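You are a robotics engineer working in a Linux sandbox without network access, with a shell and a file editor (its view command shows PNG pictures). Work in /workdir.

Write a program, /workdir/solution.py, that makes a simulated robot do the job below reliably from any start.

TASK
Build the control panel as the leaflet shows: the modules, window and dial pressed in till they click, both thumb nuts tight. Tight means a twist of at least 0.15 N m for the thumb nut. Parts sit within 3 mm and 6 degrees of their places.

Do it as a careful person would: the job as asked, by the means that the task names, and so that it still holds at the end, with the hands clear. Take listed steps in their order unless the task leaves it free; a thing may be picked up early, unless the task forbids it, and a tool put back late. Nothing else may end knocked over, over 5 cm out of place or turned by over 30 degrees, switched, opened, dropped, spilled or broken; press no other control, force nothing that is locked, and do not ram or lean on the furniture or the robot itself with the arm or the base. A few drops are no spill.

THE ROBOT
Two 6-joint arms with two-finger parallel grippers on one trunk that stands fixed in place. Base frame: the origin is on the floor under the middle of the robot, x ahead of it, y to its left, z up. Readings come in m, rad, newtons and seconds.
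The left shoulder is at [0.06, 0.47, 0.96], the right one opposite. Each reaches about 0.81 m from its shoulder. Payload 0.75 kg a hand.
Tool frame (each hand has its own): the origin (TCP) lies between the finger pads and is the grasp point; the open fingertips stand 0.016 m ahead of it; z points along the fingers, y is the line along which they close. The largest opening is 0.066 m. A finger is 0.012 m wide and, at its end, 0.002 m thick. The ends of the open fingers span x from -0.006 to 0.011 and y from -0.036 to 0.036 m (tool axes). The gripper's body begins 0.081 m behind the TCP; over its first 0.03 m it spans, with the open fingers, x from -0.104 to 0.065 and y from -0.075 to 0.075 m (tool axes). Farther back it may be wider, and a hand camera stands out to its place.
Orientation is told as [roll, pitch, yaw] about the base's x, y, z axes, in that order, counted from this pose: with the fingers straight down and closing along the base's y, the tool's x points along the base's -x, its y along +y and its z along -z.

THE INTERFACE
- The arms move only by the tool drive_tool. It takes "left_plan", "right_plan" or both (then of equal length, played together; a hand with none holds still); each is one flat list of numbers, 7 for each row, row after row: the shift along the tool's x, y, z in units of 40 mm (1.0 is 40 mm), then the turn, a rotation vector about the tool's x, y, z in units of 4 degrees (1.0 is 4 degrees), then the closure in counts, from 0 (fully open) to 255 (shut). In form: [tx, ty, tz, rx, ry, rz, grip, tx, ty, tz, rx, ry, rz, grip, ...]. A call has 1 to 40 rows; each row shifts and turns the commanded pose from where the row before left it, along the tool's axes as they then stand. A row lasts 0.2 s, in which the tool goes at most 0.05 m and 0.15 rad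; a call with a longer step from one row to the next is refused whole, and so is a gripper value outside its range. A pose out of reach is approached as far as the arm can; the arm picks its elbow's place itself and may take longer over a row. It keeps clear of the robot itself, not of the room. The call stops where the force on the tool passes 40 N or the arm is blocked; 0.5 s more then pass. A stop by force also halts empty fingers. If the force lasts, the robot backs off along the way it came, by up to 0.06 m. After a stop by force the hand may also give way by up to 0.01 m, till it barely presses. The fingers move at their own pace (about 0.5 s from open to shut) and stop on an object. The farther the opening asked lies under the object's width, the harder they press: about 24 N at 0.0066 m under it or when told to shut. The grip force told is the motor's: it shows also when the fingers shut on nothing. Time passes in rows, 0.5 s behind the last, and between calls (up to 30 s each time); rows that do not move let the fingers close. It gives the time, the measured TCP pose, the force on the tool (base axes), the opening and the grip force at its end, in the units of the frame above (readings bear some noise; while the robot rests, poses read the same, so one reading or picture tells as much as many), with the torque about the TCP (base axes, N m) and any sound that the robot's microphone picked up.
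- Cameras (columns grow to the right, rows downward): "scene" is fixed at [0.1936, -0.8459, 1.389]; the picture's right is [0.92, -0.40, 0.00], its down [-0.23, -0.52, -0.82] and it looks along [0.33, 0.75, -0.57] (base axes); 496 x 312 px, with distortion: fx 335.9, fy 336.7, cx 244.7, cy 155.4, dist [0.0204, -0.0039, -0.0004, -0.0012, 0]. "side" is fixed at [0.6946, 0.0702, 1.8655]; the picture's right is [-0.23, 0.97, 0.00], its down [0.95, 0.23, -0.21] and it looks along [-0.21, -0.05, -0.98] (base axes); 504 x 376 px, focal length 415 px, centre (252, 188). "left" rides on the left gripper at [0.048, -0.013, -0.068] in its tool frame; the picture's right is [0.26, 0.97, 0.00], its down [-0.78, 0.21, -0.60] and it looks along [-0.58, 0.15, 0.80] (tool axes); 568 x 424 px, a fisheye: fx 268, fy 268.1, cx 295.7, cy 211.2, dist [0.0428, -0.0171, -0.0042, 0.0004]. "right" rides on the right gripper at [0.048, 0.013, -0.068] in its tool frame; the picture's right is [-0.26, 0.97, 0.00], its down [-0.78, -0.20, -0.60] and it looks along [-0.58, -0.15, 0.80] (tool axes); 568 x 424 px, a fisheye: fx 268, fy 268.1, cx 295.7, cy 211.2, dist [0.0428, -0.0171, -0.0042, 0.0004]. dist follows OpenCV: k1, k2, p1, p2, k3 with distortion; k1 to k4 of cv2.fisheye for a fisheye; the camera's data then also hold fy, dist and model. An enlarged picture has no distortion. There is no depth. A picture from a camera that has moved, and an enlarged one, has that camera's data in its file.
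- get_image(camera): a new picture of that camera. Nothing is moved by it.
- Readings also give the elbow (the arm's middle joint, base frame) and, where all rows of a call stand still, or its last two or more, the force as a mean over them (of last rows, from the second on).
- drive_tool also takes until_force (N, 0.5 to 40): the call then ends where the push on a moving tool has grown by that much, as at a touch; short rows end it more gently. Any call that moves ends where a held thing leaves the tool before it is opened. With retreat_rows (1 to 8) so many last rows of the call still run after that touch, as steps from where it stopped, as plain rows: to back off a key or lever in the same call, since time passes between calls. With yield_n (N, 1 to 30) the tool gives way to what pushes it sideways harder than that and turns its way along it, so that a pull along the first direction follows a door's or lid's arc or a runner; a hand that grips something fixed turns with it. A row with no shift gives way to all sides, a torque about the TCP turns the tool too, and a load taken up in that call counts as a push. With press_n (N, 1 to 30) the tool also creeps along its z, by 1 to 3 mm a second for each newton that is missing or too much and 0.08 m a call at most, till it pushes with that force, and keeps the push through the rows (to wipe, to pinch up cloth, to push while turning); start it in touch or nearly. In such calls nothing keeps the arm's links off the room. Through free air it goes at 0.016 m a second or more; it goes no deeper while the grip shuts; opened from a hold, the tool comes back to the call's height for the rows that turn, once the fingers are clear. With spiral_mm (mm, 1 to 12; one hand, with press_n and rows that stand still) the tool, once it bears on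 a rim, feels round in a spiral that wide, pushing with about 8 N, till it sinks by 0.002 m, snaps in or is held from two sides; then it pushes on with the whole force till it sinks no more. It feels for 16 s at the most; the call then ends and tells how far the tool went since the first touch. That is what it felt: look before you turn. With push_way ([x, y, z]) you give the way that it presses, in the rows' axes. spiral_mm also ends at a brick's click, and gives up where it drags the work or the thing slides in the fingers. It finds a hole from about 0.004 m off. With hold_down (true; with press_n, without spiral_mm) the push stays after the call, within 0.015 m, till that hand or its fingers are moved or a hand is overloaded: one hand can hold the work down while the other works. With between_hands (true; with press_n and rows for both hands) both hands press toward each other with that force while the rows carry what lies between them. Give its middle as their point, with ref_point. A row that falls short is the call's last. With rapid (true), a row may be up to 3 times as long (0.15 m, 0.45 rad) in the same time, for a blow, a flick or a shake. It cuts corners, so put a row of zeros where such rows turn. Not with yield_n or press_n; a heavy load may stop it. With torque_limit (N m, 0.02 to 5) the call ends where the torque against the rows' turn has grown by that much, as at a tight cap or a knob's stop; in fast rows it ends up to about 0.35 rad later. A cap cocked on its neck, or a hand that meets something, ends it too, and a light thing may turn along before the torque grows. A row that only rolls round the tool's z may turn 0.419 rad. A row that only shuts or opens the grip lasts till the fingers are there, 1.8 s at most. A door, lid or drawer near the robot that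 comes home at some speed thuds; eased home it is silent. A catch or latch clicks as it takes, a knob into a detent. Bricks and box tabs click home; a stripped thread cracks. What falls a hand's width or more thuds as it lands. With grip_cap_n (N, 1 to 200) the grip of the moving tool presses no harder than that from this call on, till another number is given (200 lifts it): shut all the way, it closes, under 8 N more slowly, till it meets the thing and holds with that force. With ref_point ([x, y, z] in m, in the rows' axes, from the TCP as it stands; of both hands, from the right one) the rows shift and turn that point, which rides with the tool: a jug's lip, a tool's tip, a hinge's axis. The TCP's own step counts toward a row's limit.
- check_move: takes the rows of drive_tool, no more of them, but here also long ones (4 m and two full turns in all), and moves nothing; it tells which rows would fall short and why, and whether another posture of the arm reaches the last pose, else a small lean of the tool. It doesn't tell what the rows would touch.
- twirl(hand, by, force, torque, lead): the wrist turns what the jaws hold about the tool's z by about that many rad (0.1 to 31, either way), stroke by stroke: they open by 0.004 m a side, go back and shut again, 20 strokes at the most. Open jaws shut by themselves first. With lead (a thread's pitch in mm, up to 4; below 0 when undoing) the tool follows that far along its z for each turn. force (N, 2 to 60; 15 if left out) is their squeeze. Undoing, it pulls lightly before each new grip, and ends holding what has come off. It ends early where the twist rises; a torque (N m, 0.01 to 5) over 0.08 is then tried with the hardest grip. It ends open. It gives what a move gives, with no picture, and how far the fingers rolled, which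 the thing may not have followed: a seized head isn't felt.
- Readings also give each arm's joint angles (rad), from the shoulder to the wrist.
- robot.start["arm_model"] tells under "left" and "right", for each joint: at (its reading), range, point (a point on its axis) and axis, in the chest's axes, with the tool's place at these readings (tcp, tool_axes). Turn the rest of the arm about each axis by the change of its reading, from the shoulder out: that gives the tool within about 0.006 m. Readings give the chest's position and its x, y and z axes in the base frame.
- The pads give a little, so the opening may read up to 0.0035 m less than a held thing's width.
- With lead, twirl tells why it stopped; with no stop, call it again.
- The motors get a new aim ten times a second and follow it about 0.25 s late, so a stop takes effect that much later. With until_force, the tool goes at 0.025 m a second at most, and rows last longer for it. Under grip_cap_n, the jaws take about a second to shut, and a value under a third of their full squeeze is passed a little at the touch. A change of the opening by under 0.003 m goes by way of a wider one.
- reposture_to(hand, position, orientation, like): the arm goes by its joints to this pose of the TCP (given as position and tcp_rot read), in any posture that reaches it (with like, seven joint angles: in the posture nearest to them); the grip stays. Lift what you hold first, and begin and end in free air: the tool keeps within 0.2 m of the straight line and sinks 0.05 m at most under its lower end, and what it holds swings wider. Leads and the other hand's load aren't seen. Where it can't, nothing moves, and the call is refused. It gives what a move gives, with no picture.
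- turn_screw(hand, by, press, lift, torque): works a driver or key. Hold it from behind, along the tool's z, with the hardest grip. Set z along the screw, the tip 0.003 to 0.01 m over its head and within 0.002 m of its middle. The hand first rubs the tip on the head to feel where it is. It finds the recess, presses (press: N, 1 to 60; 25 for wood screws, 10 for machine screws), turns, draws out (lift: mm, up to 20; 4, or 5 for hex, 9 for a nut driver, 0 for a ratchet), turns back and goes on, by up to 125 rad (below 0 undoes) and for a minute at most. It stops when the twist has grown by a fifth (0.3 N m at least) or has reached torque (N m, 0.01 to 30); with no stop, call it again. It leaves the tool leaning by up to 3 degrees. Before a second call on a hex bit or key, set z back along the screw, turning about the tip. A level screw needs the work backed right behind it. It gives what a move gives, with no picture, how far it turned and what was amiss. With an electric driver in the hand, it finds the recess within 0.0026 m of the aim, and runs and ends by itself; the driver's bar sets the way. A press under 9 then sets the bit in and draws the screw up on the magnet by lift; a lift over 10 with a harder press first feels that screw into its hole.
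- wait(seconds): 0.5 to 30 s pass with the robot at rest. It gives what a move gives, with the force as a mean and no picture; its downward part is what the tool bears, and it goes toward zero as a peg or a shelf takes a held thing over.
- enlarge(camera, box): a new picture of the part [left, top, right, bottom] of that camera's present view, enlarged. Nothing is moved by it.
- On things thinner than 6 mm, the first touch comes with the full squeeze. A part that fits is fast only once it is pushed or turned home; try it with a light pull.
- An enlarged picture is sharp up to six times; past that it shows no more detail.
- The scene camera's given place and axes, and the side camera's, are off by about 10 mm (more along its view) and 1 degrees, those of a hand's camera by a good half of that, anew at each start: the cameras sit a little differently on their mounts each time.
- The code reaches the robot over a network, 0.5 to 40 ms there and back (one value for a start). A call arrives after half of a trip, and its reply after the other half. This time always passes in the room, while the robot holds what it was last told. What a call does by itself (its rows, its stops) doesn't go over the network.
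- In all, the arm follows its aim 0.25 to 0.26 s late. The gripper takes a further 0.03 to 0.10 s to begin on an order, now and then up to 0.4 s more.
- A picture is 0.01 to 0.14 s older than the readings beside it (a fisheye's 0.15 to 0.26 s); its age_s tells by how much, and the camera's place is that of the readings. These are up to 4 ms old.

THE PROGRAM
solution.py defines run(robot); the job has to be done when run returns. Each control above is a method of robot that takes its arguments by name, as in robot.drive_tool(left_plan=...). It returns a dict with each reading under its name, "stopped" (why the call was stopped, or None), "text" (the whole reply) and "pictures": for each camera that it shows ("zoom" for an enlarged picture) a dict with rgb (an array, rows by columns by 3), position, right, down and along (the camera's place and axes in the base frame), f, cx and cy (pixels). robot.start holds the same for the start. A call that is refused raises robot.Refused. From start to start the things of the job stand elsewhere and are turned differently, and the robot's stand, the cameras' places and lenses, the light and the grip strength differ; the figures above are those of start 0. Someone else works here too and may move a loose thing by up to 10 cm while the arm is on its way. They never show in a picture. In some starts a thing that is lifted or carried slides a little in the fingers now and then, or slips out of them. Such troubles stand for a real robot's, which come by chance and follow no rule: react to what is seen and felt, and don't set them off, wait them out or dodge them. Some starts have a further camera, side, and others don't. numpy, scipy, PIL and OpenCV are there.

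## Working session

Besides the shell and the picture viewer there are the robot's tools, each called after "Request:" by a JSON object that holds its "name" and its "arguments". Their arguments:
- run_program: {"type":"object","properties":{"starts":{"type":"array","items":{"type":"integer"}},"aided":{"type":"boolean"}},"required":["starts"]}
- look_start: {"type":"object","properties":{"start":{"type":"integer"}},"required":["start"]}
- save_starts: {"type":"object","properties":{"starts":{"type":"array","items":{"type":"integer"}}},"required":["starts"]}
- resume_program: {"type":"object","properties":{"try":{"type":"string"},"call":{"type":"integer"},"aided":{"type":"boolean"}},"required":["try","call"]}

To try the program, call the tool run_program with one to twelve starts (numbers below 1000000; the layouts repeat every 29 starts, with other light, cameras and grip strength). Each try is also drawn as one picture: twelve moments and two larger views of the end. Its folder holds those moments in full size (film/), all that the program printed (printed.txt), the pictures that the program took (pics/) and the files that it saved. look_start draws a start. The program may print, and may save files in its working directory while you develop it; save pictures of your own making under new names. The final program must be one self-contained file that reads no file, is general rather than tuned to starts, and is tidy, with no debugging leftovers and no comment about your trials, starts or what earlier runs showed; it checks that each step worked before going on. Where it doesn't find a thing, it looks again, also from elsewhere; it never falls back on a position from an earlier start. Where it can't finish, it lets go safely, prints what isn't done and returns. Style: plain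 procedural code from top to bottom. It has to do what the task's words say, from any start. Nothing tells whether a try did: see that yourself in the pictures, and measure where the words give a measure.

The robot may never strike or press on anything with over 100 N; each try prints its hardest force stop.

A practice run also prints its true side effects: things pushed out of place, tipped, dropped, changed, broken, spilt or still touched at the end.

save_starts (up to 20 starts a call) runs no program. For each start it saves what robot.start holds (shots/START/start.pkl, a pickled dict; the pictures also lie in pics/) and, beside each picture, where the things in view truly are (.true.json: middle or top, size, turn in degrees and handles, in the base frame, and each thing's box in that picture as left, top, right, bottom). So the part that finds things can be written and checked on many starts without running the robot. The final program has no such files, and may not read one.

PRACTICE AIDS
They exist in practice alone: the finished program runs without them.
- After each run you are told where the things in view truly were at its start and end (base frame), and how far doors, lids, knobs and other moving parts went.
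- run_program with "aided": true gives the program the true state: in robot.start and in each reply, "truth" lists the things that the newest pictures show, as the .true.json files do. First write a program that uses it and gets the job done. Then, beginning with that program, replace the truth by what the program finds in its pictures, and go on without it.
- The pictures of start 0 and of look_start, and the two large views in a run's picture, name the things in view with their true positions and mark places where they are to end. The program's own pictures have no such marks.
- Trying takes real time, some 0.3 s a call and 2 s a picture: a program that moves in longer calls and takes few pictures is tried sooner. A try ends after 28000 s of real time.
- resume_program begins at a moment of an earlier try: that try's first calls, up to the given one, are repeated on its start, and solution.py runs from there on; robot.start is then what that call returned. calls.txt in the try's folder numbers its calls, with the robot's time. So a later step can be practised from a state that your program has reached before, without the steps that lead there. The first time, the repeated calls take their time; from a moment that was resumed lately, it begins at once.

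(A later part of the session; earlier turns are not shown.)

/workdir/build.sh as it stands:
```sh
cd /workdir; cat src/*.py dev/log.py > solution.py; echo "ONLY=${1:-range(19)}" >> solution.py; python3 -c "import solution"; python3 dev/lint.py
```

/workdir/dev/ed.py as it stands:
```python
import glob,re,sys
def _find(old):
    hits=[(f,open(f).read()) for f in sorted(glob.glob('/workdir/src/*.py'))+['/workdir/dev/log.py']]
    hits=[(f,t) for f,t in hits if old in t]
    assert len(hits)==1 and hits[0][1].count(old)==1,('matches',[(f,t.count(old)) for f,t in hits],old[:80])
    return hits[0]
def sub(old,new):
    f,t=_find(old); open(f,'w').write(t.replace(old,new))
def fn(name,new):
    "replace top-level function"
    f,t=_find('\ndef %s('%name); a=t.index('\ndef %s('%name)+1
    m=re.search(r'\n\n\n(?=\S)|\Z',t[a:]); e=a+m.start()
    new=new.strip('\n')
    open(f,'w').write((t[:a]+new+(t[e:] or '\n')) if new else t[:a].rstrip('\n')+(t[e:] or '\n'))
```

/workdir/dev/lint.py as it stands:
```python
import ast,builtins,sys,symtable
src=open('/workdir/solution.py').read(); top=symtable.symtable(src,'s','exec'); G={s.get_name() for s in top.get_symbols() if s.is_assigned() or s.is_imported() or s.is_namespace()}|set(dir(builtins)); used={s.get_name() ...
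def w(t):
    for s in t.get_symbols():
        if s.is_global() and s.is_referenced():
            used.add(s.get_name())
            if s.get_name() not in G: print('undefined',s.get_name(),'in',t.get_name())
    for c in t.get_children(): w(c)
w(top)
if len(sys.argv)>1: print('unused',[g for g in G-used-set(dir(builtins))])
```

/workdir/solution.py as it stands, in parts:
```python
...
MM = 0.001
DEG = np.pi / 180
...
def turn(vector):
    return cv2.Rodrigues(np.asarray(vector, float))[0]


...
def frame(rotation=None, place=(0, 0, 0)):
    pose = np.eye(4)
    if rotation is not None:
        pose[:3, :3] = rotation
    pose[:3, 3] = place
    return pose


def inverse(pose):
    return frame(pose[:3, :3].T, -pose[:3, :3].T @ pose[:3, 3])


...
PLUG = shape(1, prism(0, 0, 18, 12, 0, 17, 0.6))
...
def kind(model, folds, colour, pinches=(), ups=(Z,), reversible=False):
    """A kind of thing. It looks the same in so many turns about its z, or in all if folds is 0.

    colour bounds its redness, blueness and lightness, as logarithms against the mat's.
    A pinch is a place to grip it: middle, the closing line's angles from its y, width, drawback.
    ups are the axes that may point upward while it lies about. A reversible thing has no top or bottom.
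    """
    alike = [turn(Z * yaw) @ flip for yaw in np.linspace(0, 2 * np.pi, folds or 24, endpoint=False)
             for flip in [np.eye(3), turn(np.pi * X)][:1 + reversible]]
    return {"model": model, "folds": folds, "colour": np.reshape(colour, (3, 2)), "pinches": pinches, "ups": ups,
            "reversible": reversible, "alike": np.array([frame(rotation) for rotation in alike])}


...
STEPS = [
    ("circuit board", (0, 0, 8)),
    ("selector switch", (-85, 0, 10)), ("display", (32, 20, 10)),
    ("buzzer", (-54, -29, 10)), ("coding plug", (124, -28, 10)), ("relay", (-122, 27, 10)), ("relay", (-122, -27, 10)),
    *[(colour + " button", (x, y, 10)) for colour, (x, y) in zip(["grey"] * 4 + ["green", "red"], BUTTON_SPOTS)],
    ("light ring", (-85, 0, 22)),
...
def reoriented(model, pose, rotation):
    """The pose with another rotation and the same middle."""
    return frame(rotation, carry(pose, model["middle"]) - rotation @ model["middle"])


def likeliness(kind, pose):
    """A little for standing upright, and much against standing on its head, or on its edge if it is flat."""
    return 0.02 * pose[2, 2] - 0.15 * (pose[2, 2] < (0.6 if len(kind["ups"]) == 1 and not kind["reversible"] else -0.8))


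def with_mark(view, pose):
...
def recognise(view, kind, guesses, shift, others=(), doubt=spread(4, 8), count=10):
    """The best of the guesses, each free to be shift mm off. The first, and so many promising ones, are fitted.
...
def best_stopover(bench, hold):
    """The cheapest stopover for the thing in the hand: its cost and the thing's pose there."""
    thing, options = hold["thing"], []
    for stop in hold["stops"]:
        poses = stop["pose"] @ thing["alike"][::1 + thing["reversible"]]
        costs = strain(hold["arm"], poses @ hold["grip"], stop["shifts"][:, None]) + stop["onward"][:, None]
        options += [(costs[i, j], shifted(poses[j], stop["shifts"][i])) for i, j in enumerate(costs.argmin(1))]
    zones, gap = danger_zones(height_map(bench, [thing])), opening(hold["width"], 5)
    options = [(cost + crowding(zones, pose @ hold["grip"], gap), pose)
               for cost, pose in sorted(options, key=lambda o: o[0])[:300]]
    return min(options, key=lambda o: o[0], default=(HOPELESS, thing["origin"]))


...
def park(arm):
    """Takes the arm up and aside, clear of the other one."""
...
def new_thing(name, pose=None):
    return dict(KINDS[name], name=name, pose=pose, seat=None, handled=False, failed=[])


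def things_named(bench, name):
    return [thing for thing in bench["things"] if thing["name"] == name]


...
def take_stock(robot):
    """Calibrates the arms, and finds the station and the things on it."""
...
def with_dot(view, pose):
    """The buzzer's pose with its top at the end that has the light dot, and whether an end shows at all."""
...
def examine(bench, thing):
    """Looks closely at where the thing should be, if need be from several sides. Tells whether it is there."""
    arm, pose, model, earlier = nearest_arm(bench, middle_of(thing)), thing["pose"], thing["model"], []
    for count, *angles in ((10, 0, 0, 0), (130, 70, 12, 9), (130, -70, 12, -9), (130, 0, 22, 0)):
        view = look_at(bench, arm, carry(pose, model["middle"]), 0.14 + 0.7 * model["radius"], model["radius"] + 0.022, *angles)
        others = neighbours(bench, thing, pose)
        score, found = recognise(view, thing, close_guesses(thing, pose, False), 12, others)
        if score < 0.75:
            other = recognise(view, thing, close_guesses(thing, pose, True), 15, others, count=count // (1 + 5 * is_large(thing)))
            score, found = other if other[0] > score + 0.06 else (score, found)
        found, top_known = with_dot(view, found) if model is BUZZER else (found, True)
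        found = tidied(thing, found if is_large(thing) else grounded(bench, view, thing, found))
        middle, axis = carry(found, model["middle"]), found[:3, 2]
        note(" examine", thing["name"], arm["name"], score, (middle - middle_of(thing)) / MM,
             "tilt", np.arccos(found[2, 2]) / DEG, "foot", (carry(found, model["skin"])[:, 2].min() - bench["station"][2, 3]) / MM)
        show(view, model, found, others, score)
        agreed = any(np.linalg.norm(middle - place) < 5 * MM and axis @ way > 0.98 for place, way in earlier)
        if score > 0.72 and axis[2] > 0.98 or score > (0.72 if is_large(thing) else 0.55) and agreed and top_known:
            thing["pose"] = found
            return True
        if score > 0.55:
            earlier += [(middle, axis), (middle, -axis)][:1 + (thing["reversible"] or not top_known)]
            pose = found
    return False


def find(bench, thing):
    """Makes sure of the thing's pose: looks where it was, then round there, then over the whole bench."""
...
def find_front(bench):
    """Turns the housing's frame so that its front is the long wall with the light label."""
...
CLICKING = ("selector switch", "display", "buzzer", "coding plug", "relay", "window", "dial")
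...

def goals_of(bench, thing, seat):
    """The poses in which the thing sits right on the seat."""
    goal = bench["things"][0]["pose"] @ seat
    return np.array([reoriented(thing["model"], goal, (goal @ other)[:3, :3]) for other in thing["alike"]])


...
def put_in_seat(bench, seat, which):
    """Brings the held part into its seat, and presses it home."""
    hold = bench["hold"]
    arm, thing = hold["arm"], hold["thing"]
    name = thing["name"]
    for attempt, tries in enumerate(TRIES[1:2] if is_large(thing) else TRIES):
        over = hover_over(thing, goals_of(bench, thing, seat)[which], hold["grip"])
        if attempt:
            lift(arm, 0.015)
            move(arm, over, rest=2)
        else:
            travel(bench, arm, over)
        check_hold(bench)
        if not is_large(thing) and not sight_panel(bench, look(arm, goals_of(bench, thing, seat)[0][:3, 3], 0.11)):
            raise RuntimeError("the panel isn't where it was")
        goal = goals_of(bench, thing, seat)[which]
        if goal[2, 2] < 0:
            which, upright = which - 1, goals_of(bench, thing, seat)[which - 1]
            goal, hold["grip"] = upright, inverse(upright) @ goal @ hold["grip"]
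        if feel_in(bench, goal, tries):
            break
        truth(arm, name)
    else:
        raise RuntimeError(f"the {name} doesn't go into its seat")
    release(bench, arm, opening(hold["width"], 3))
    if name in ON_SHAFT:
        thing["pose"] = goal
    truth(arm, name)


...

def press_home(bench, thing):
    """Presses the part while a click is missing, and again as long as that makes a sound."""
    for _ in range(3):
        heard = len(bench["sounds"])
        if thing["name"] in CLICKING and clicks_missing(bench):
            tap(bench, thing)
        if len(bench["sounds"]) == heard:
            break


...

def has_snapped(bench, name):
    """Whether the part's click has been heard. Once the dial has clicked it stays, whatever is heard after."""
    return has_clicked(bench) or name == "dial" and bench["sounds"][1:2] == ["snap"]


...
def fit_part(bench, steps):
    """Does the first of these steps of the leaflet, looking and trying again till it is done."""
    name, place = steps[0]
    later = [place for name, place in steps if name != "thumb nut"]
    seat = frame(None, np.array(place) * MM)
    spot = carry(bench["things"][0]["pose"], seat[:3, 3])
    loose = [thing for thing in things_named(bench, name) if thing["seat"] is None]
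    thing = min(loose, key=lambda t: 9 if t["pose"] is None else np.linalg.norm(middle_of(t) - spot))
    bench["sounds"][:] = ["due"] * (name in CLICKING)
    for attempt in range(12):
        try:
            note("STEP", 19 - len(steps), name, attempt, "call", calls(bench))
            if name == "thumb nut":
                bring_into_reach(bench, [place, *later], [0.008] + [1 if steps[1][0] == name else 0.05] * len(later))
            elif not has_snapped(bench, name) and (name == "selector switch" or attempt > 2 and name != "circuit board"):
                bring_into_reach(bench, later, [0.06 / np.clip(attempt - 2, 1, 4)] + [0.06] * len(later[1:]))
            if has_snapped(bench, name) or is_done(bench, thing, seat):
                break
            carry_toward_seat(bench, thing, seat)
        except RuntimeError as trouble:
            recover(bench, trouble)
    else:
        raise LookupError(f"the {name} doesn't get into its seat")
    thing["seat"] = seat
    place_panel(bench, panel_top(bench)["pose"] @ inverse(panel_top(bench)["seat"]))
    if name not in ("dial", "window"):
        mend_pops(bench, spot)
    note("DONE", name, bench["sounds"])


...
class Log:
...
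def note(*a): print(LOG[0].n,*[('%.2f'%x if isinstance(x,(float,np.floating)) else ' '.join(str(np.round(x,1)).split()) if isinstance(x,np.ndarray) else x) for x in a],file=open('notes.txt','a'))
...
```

```bash
cd /workdir/dev; python3 - <<'E'
from ed import *
sub('''    alike = [turn(Z * yaw) @ flip for yaw in np.linspace(0, 2 * np.pi, folds or 24, endpoint=False)
             for flip in [np.eye(3), turn(np.pi * X)][:1 + reversible]]
    return {"model": model, "folds": folds, "colour": np.reshape(colour, (3, 2)), "pinches": pinches, "ups": ups,
            "reversible": reversible, "alike": np.array([frame(rotation) for rotation in alike])}''',
'''    alike = np.array([frame(turn(Z * yaw)) for yaw in np.linspace(0, 2 * np.pi, folds or 24, endpoint=False)])
    return {"model": model, "folds": folds, "colour": np.reshape(colour, (3, 2)), "pinches": pinches, "ups": ups,
            "reversible": reversible, "alike": alike}''')
sub('A reversible thing has no top or bottom.','A reversible thing looks the same upside down.')
sub('stop["pose"] @ thing["alike"][::1 + thing["reversible"]]','stop["pose"] @ thing["alike"]')
fn('goals_of','''def goals_of(bench, thing, seat):
    """The poses in which the thing sits right on the seat."""
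    return bench["things"][0]["pose"] @ seat @ thing["alike"]
''')
sub('''        goal = goals_of(bench, thing, seat)[which]
        if goal[2, 2] < 0:
            which, upright = which - 1, goals_of(bench, thing, seat)[which - 1]
            goal, hold["grip"] = upright, inverse(upright) @ goal @ hold["grip"]
''','''        goal = goals_of(bench, thing, seat)[which]
''')
fn('tidied','''def tipped(thing, pose, angle):
    """The pose turned end over end by so many degrees."""
    return reoriented(thing["model"], pose, pose[:3, :3] @ turn(angle * DEG * Y))


def tidied(thing, pose):
    """Of the poses that look alike, the one with its top where it is thought to be, and if it is round, with its y level."""
    step = 90 if thing["upended"] and thing["model"] is PLUG else 180 if thing["reversible"] else 360
    top = thing["pose"][:3, 2] + (0 if thing["upended"] else 2) * Z
    pose = max((tipped(thing, pose, angle) for angle in range(0, 360, step)), key=lambda pose: pose[:3, 2] @ top)
    if len(thing["alike"]) >= 24:
        pose = pose @ frame(turn(Z * np.arctan2(pose[2, 1], pose[2, 0])))
    return pose
''')
sub('handled=False, failed=[])','handled=False, upended=0, failed=[])')
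sub('''        found, top_known = with_dot(view, found)''','''        if model is PLUG:
            other = recognise(view, thing, [tipped(thing, found, 90)], 2, others)
            score, found = other if other[0] > score + 0.06 else (score, found)
        found, top_known = with_dot(view, found)''')
fn('likeliness','''def likeliness(kind, pose):
    """A little for standing upright, and much against standing on its head, or on its edge if it is flat."""
    upness = abs(pose[2, 2]) if kind["reversible"] else pose[2, 2]
    return 0.02 * upness - 0.15 * (upness < (0.6 if len(kind["ups"]) == 1 and not kind["reversible"] else -0.8))
''')
sub('''    press_home(bench, thing)
    return name not in CLICKING or "snap" in sounds
''','''    press_home(bench, thing)
    if name not in CLICKING or "snap" in sounds:
        return True
    if thing["reversible"]:
        upend(thing)
    return False
''')
sub('''def has_snapped(bench, name):''','''def upend(thing):
    """Takes another end for the top of a plain block that sits in its socket but won't click. The plug is nearly square."""
    if not thing["upended"]:
        height = thing["model"]["size"][2] / MM
        thing["pinches"] = [((x, y, level), *rest) for (x, y, z), *rest in thing["pinches"] for level in (z, height - z)]
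    thing["upended"] += 1
    thing["pose"] = tipped(thing, thing["pose"], 90 if thing["model"] is PLUG and thing["upended"] % 2 else 180)
    note("UPEND", thing["name"], thing["upended"])


def has_snapped(bench, name):''')
sub('for attempt in range(12):','for attempt in range(20):')
E
cat > e21.py <<'E'

def run(robot):
    robot = Log(robot)
    bench = take_stock(robot)
    find_front(bench)
    T=robot.start.get('truth',[]); lying=any(t['tilt']>60 and t['name'] in('relay','coding plug') for t in T)
    for number in (0,1,4,5,6):
        try:
            if number in (4,6) and not lying:
                t=[t for t in things_named(bench,STEPS[number][0]) if t['seat'] is None][0]; find(bench,t)
                upend(t)
                if number==4: t['pose']=tipped(t,t['pose'],90)
            fit_part(bench, STEPS[number:])
        except LookupError as trouble:
            note("GIVE UP", trouble)
        if robot.last['time']>1100: break
    for arm in bench["arms"]:
        park(arm)
E
cd ..; sh build.sh; cat dev/e21.py >> solution.py
```

```text
(no output)
```

Request:
{"name": "run_program", "arguments": {"starts": [58,87,83,122,121,143], "aided": true}}

```text
start 58: the program ran to its end; ended at 443 s after 318 calls; force stops 0; side effects: none; picture: runs/036_start58/film.png
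truly, at the start (base frame, m): panel housing middle [0.563, -0.037, 0.771], turned -90.0 degrees; circuit board middle [0.428, -0.032, 0.767], turned -90.0 degrees; grey push button middle [0.626, 0.17, 0.764], turned -28.0 degrees; grey push button middle [0.544, 0.382, 0.764], turned 131.0 degrees; grey push button middle [0.455, 0.277, 0.764], turned 24.0 degrees; grey push button middle [0.357, -0.049, 0.764], turned 39.0 degrees; green push button middle [0.662, 0.247, 0.764], turned -108.0 degrees; red push button middle [0.516, 0.326, 0.764], turned -27.0 degrees; light ring middle [0.507, 0.437, 0.745], turned -107.0 degrees; fascia middle [0.529, -0.285, 0.764], turned 0.0 degrees; display module middle [0.373, 0.17, 0.758], turned -44.0 degrees; selector switch middle [0.516, 0.201, 0.767], turned -139.0 degrees; relay middle [0.59, 0.329, 0.757], turned -56.0 degrees; relay middle [0.645, 0.345, 0.757], turned 70.0 degrees; coding plug middle [0.554, 0.434, 0.749], turned -11.0 degrees; buzzer middle [0.41, 0.406, 0.756], turned 9.0 degrees
truly, at the end (base frame, m): panel housing middle [0.536, -0.042, 0.771], turned -84.0 degrees; circuit board middle [0.535, -0.042, 0.766], turned -84.0 degrees; grey push button middle [0.626, 0.17, 0.764], turned -28.0 degrees; grey push button middle [0.544, 0.382, 0.764], turned 131.0 degrees; grey push button middle [0.455, 0.277, 0.764], turned 24.0 degrees; grey push button middle [0.357, -0.049, 0.764], turned 39.0 degrees; green push button middle [0.662, 0.247, 0.764], turned -108.0 degrees; red push button middle [0.516, 0.326, 0.764], turned -27.0 degrees; light ring middle [0.507, 0.437, 0.745], turned -107.0 degrees; fascia middle [0.529, -0.285, 0.764], turned 0.0 degrees; display module middle [0.373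, 0.17, 0.758], turned -44.0 degrees; selector switch middle [0.526, 0.042, 0.777], turned -174.0 degrees; relay middle [0.549, 0.082, 0.767], turned -84.0 degrees; relay middle [0.495, 0.076, 0.767], turned 96.0 degrees; coding plug middle [0.52, -0.169, 0.767], turned 96.0 degrees; buzzer middle [0.41, 0.406, 0.756], turned 9.0 degrees

start 87: the program ran to its end; ended at 591 s after 430 calls; force stops 0; side effects: none; picture: runs/036_start87/film.png
truly, at the start (base frame, m): panel housing middle [0.563, -0.037, 0.771], turned -90.0 degrees; circuit board middle [0.428, -0.032, 0.767], turned -90.0 degrees; grey push button middle [0.626, 0.17, 0.764], turned -28.0 degrees; grey push button middle [0.544, 0.382, 0.764], turned 131.0 degrees; grey push button middle [0.455, 0.277, 0.764], turned 24.0 degrees; grey push button middle [0.357, -0.049, 0.764], turned 39.0 degrees; green push button middle [0.662, 0.247, 0.764], turned -108.0 degrees; red push button middle [0.516, 0.326, 0.764], turned -27.0 degrees; light ring middle [0.507, 0.437, 0.745], turned -107.0 degrees; fascia middle [0.529, -0.285, 0.764], turned 0.0 degrees; display module middle [0.373, 0.17, 0.758], turned -44.0 degrees; selector switch middle [0.516, 0.201, 0.767], turned -139.0 degrees; relay middle [0.59, 0.329, 0.757], turned -56.0 degrees; relay middle [0.645, 0.345, 0.757], turned 70.0 degrees; coding plug middle [0.554, 0.434, 0.749], turned -11.0 degrees; buzzer middle [0.41, 0.406, 0.756], turned 9.0 degrees
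truly, at the end (base frame, m): panel housing middle [0.558, -0.025, 0.771], turned -85.0 degrees; circuit board middle [0.557, -0.025, 0.766], turned -85.0 degrees; grey push button middle [0.626, 0.17, 0.764], turned -28.0 degrees; grey push button middle [0.544, 0.382, 0.764], turned 131.0 degrees; grey push button middle [0.455, 0.277, 0.764], turned 24.0 degrees; grey push button middle [0.357, -0.049, 0.764], turned 39.0 degrees; green push button middle [0.662, 0.247, 0.764], turned -108.0 degrees; red push button middle [0.516, 0.326, 0.764], turned -27.0 degrees; light ring middle [0.507, 0.437, 0.745], turned -107.0 degrees; fascia middle [0.529, -0.285, 0.764], turned 0.0 degrees; display module middle [0.373, 0.17, 0.758], turned -44.0 degrees; selector switch middle [0.55, 0.06, 0.777], turned -175.0 degrees; relay middle [0.574, 0.099, 0.767], turned -85.0 degrees; relay middle [0.52, 0.095, 0.767], turned 95.0 degrees; coding plug middle [0.54, -0.151, 0.767], turned -85.0 degrees; buzzer middle [0.41, 0.406, 0.756], turned 9.0 degrees

start 83: the program ran to its end; ended at 604 s after 462 calls; force stops 0; side effects: none; picture: runs/036_start83/film.png
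truly, at the start (base frame, m): panel housing middle [0.54, 0.017, 0.771], turned -86.0 degrees; circuit board middle [0.405, 0.013, 0.767], turned -86.0 degrees; grey push button middle [0.597, 0.262, 0.764], turned 166.0 degrees; grey push button middle [0.309, 0.165, 0.764], turned 151.0 degrees; grey push button middle [0.608, 0.179, 0.764], turned 130.0 degrees; grey push button middle [0.317, 0.341, 0.764], turned 163.0 degrees; green push button middle [0.62, 0.063, 0.764], turned -116.0 degrees; red push button middle [0.559, 0.196, 0.764], turned -146.0 degrees; light ring middle [0.443, 0.442, 0.754], turned 17.0 degrees; fascia middle [0.704, -0.33, 0.761], turned -136.0 degrees; display module middle [0.402, 0.384, 0.758], turned 10.0 degrees; selector switch middle [0.377, 0.311, 0.767], turned 12.0 degrees; relay middle [0.397, 0.213, 0.757], turned -161.0 degrees; relay middle [0.401, 0.48, 0.747], turned -1.0 degrees; coding plug middle [0.322, 0.203, 0.757], turned 177.0 degrees; buzzer middle [0.515, 0.362, 0.756], turned 12.0 degrees
truly, at the end (base frame, m): panel housing middle [0.536, -0.003, 0.771], turned -89.0 degrees; circuit board middle [0.533, -0.004, 0.778], turned -88.0 degrees; grey push button middle [0.597, 0.262, 0.764], turned 166.0 degrees; grey push button middle [0.309, 0.165, 0.764], turned 151.0 degrees; grey push button middle [0.608, 0.179, 0.764], turned 130.0 degrees; grey push button middle [0.317, 0.341, 0.764], turned 163.0 degrees; green push button middle [0.62, 0.063, 0.764], turned -116.0 degrees; red push button middle [0.559, 0.196, 0.764], turned -146.0 degrees; light ring middle [0.443, 0.442, 0.754], turned 17.0 degrees; fascia middle [0.704, -0.33, 0.761], turned -136.0 degrees; display module middle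 [0.402, 0.384, 0.758], turned 10.0 degrees; selector switch middle [0.529, 0.08, 0.794], turned 92.0 degrees; relay middle [0.555, 0.118, 0.79], turned -88.0 degrees; relay middle [0.502, 0.117, 0.784], turned 92.0 degrees; coding plug middle [0.51, -0.129, 0.766], turned 92.0 degrees; buzzer middle [0.515, 0.362, 0.756], turned 12.0 degrees

start 122: the program ran to its end; ended at 704 s after 443 calls; force stops 0; side effects: none; picture: runs/036_start122/film.png
truly, at the start (base frame, m): panel housing middle [0.498, -0.048, 0.771], turned -91.0 degrees; circuit board middle [0.363, -0.04, 0.767], turned -91.0 degrees; grey push button middle [0.394, 0.168, 0.764], turned 55.0 degrees; grey push button middle [0.293, 0.217, 0.764], turned -4.0 degrees; grey push button middle [0.358, 0.24, 0.764], turned 148.0 degrees; grey push button middle [0.518, 0.255, 0.764], turned -64.0 degrees; green push button middle [0.499, 0.166, 0.764], turned 119.0 degrees; red push button middle [0.367, 0.271, 0.764], turned -85.0 degrees; light ring middle [0.562, 0.311, 0.754], turned 27.0 degrees; fascia middle [0.421, -0.313, 0.76], turned -1.0 degrees; display module middle [0.364, 0.316, 0.758], turned 6.0 degrees; selector switch middle [0.476, 0.373, 0.767], turned 96.0 degrees; relay middle [0.404, 0.398, 0.757], turned -32.0 degrees; relay middle [0.598, 0.123, 0.757], turned -172.0 degrees; coding plug middle [0.294, 0.361, 0.757], turned -22.0 degrees; buzzer middle [0.369, 0.382, 0.756], turned -101.0 degrees
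truly, at the end (base frame, m):

start 121: the program ran to its end; ended at 754 s after 543 calls; force stops 0; side effects: none; picture: runs/036_start121/film.png
truly, at the start (base frame, m): panel housing middle [0.503, -0.028, 0.771], turned -92.0 degrees; circuit board middle [0.385, -0.032, 0.767], turned 86.0 degrees; grey push button middle [0.528, 0.253, 0.764], turned -95.0 degrees; grey push button middle [0.354, 0.274, 0.764], turned -33.0 degrees; grey push button middle [0.637, 0.23, 0.764], turned -146.0 degrees; grey push button middle [0.582, -0.059, 0.764], turned 94.0 degrees; green push button middle [0.576, 0.245, 0.764], turned 113.0 degrees; red push button middle [0.33, 0.308, 0.764], turned 81.0 degrees; light ring middle [0.44, 0.164, 0.754], turned 179.0 degrees; fascia middle [0.46, -0.275, 0.764], turned -2.0 degrees; display module middle [0.452, 0.327, 0.758], turned 51.0 degrees; selector switch middle [0.394, 0.229, 0.767], turned -27.0 degrees; relay middle [0.446, 0.398, 0.757], turned 21.0 degrees; relay middle [0.491, 0.418, 0.757], turned 59.0 degrees; coding plug middle [0.399, 0.412, 0.757], turned 14.0 degrees; buzzer middle [0.356, 0.383, 0.756], turned 85.0 degrees
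truly, at the end (base frame, m): panel housing middle [0.504, -0.026, 0.771], turned -85.0 degrees; circuit board middle [0.504, -0.026, 0.766], turned -84.0 degrees; grey push button middle [0.528, 0.253, 0.764], turned -95.0 degrees; grey push button middle [0.354, 0.274, 0.764], turned -33.0 degrees; grey push button middle [0.637, 0.23, 0.764], turned -146.0 degrees; grey push button middle [0.582, -0.059, 0.764], turned 94.0 degrees; green push button middle [0.576, 0.245, 0.764], turned 113.0 degrees; red push button middle [0.33, 0.308, 0.764], turned 81.0 degrees; light ring middle [0.44, 0.164, 0.754], turned 179.0 degrees; fascia middle [0.46, -0.275, 0.764], turned -2.0 degrees; display module middle [0.452, 0.327, 0.758], turned 51.0 degrees; selector switch middle [0.496, 0.059, 0.777], turned -85.0 degrees; relay middle [0.519, 0.098, 0.767], turned 95.0 degrees; relay middle [0.465, 0.093, 0.767], turned 96.0 degrees; coding plug middle [0.488, -0.152, 0.767], turned 95.0 degrees; buzzer middle [0.356, 0.383, 0.756], turned 85.0 degrees

start 143: the program ran to its end; ended at 1260 s after 960 calls; force stops 0; side effects: none; picture: runs/036_start143/film.png
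truly, at the start (base frame, m): panel housing middle [0.522, -0.017, 0.771], turned -90.0 degrees; circuit board middle [0.387, -0.013, 0.767], turned -90.0 degrees; grey push button middle [0.606, 0.072, 0.764], turned 55.0 degrees; grey push button middle [0.423, 0.187, 0.764], turned -88.0 degrees; grey push button middle [0.311, 0.248, 0.764], turned -118.0 degrees; grey push button middle [0.323, 0.394, 0.764], turned 151.0 degrees; green push button middle [0.382, 0.386, 0.764], turned 161.0 degrees; red push button middle [0.523, 0.292, 0.764], turned 127.0 degrees; light ring middle [0.44, 0.387, 0.754], turned -124.0 degrees; fascia middle [0.489, -0.265, 0.764], turned 0.0 degrees; display module middle [0.629, 0.29, 0.758], turned 131.0 degrees; selector switch middle [0.588, 0.382, 0.767], turned 104.0 degrees; relay middle [0.346, 0.294, 0.757], turned 135.0 degrees; relay middle [0.387, 0.439, 0.754], turned 134.0 degrees; coding plug middle [0.491, 0.396, 0.757], turned 77.0 degrees; buzzer middle [0.474, 0.239, 0.756], turned 2.0 degrees
truly, at the end (base frame, m): panel housing middle [0.486, -0.031, 0.771], turned -89.0 degrees; circuit board middle [0.485, -0.031, 0.766], turned -89.0 degrees; grey push button middle [0.606, 0.072, 0.764], turned 55.0 degrees; grey push button middle [0.423, 0.187, 0.764], turned -88.0 degrees; grey push button middle [0.311, 0.248, 0.764], turned -118.0 degrees; grey push button middle [0.323, 0.394, 0.764], turned 151.0 degrees; green push button middle [0.382, 0.386, 0.764], turned 161.0 degrees; red push button middle [0.523, 0.292, 0.764], turned 127.0 degrees; light ring middle [0.44, 0.387, 0.754], turned -124.0 degrees; fascia middle [0.489, -0.265, 0.764], turned 0.0 degrees; display module middle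 [0.629, 0.29, 0.758], turned 131.0 degrees; selector switch middle [0.484, 0.054, 0.777], turned 1.0 degrees; relay middle [0.51, 0.092, 0.767], turned 91.0 degrees; relay middle [0.456, 0.091, 0.767], turned 91.0 degrees; coding plug middle [0.46, -0.155, 0.767], turned 92.0 degrees; buzzer middle [0.474, 0.239, 0.756], turned 2.0 degrees
```

```bash
cd /workdir; ls runs | tail -20; wc -l src/*
```

```text
034_start89
034_start91
035_start121
035_start122
035_start123
035_start124
035_start125
035_start128
035_start131
035_start134
035_start135
035_start138
035_start139
035_start143
036_start121
036_start122
036_start143
036_start58
036_start83
036_start87
    66 src/00_head.py
   134 src/10_shapes.py
   128 src/20_parts.py
   166 src/30_vision.py
   210 src/35_finding.py
   183 src/40_arms.py
   211 src/45_planning.py
   189 src/50_looking.py
   328 src/60_knowing.py
   365 src/70_handling.py
    89 src/75_nuts.py
   242 src/80_job.py
  2311 total
```

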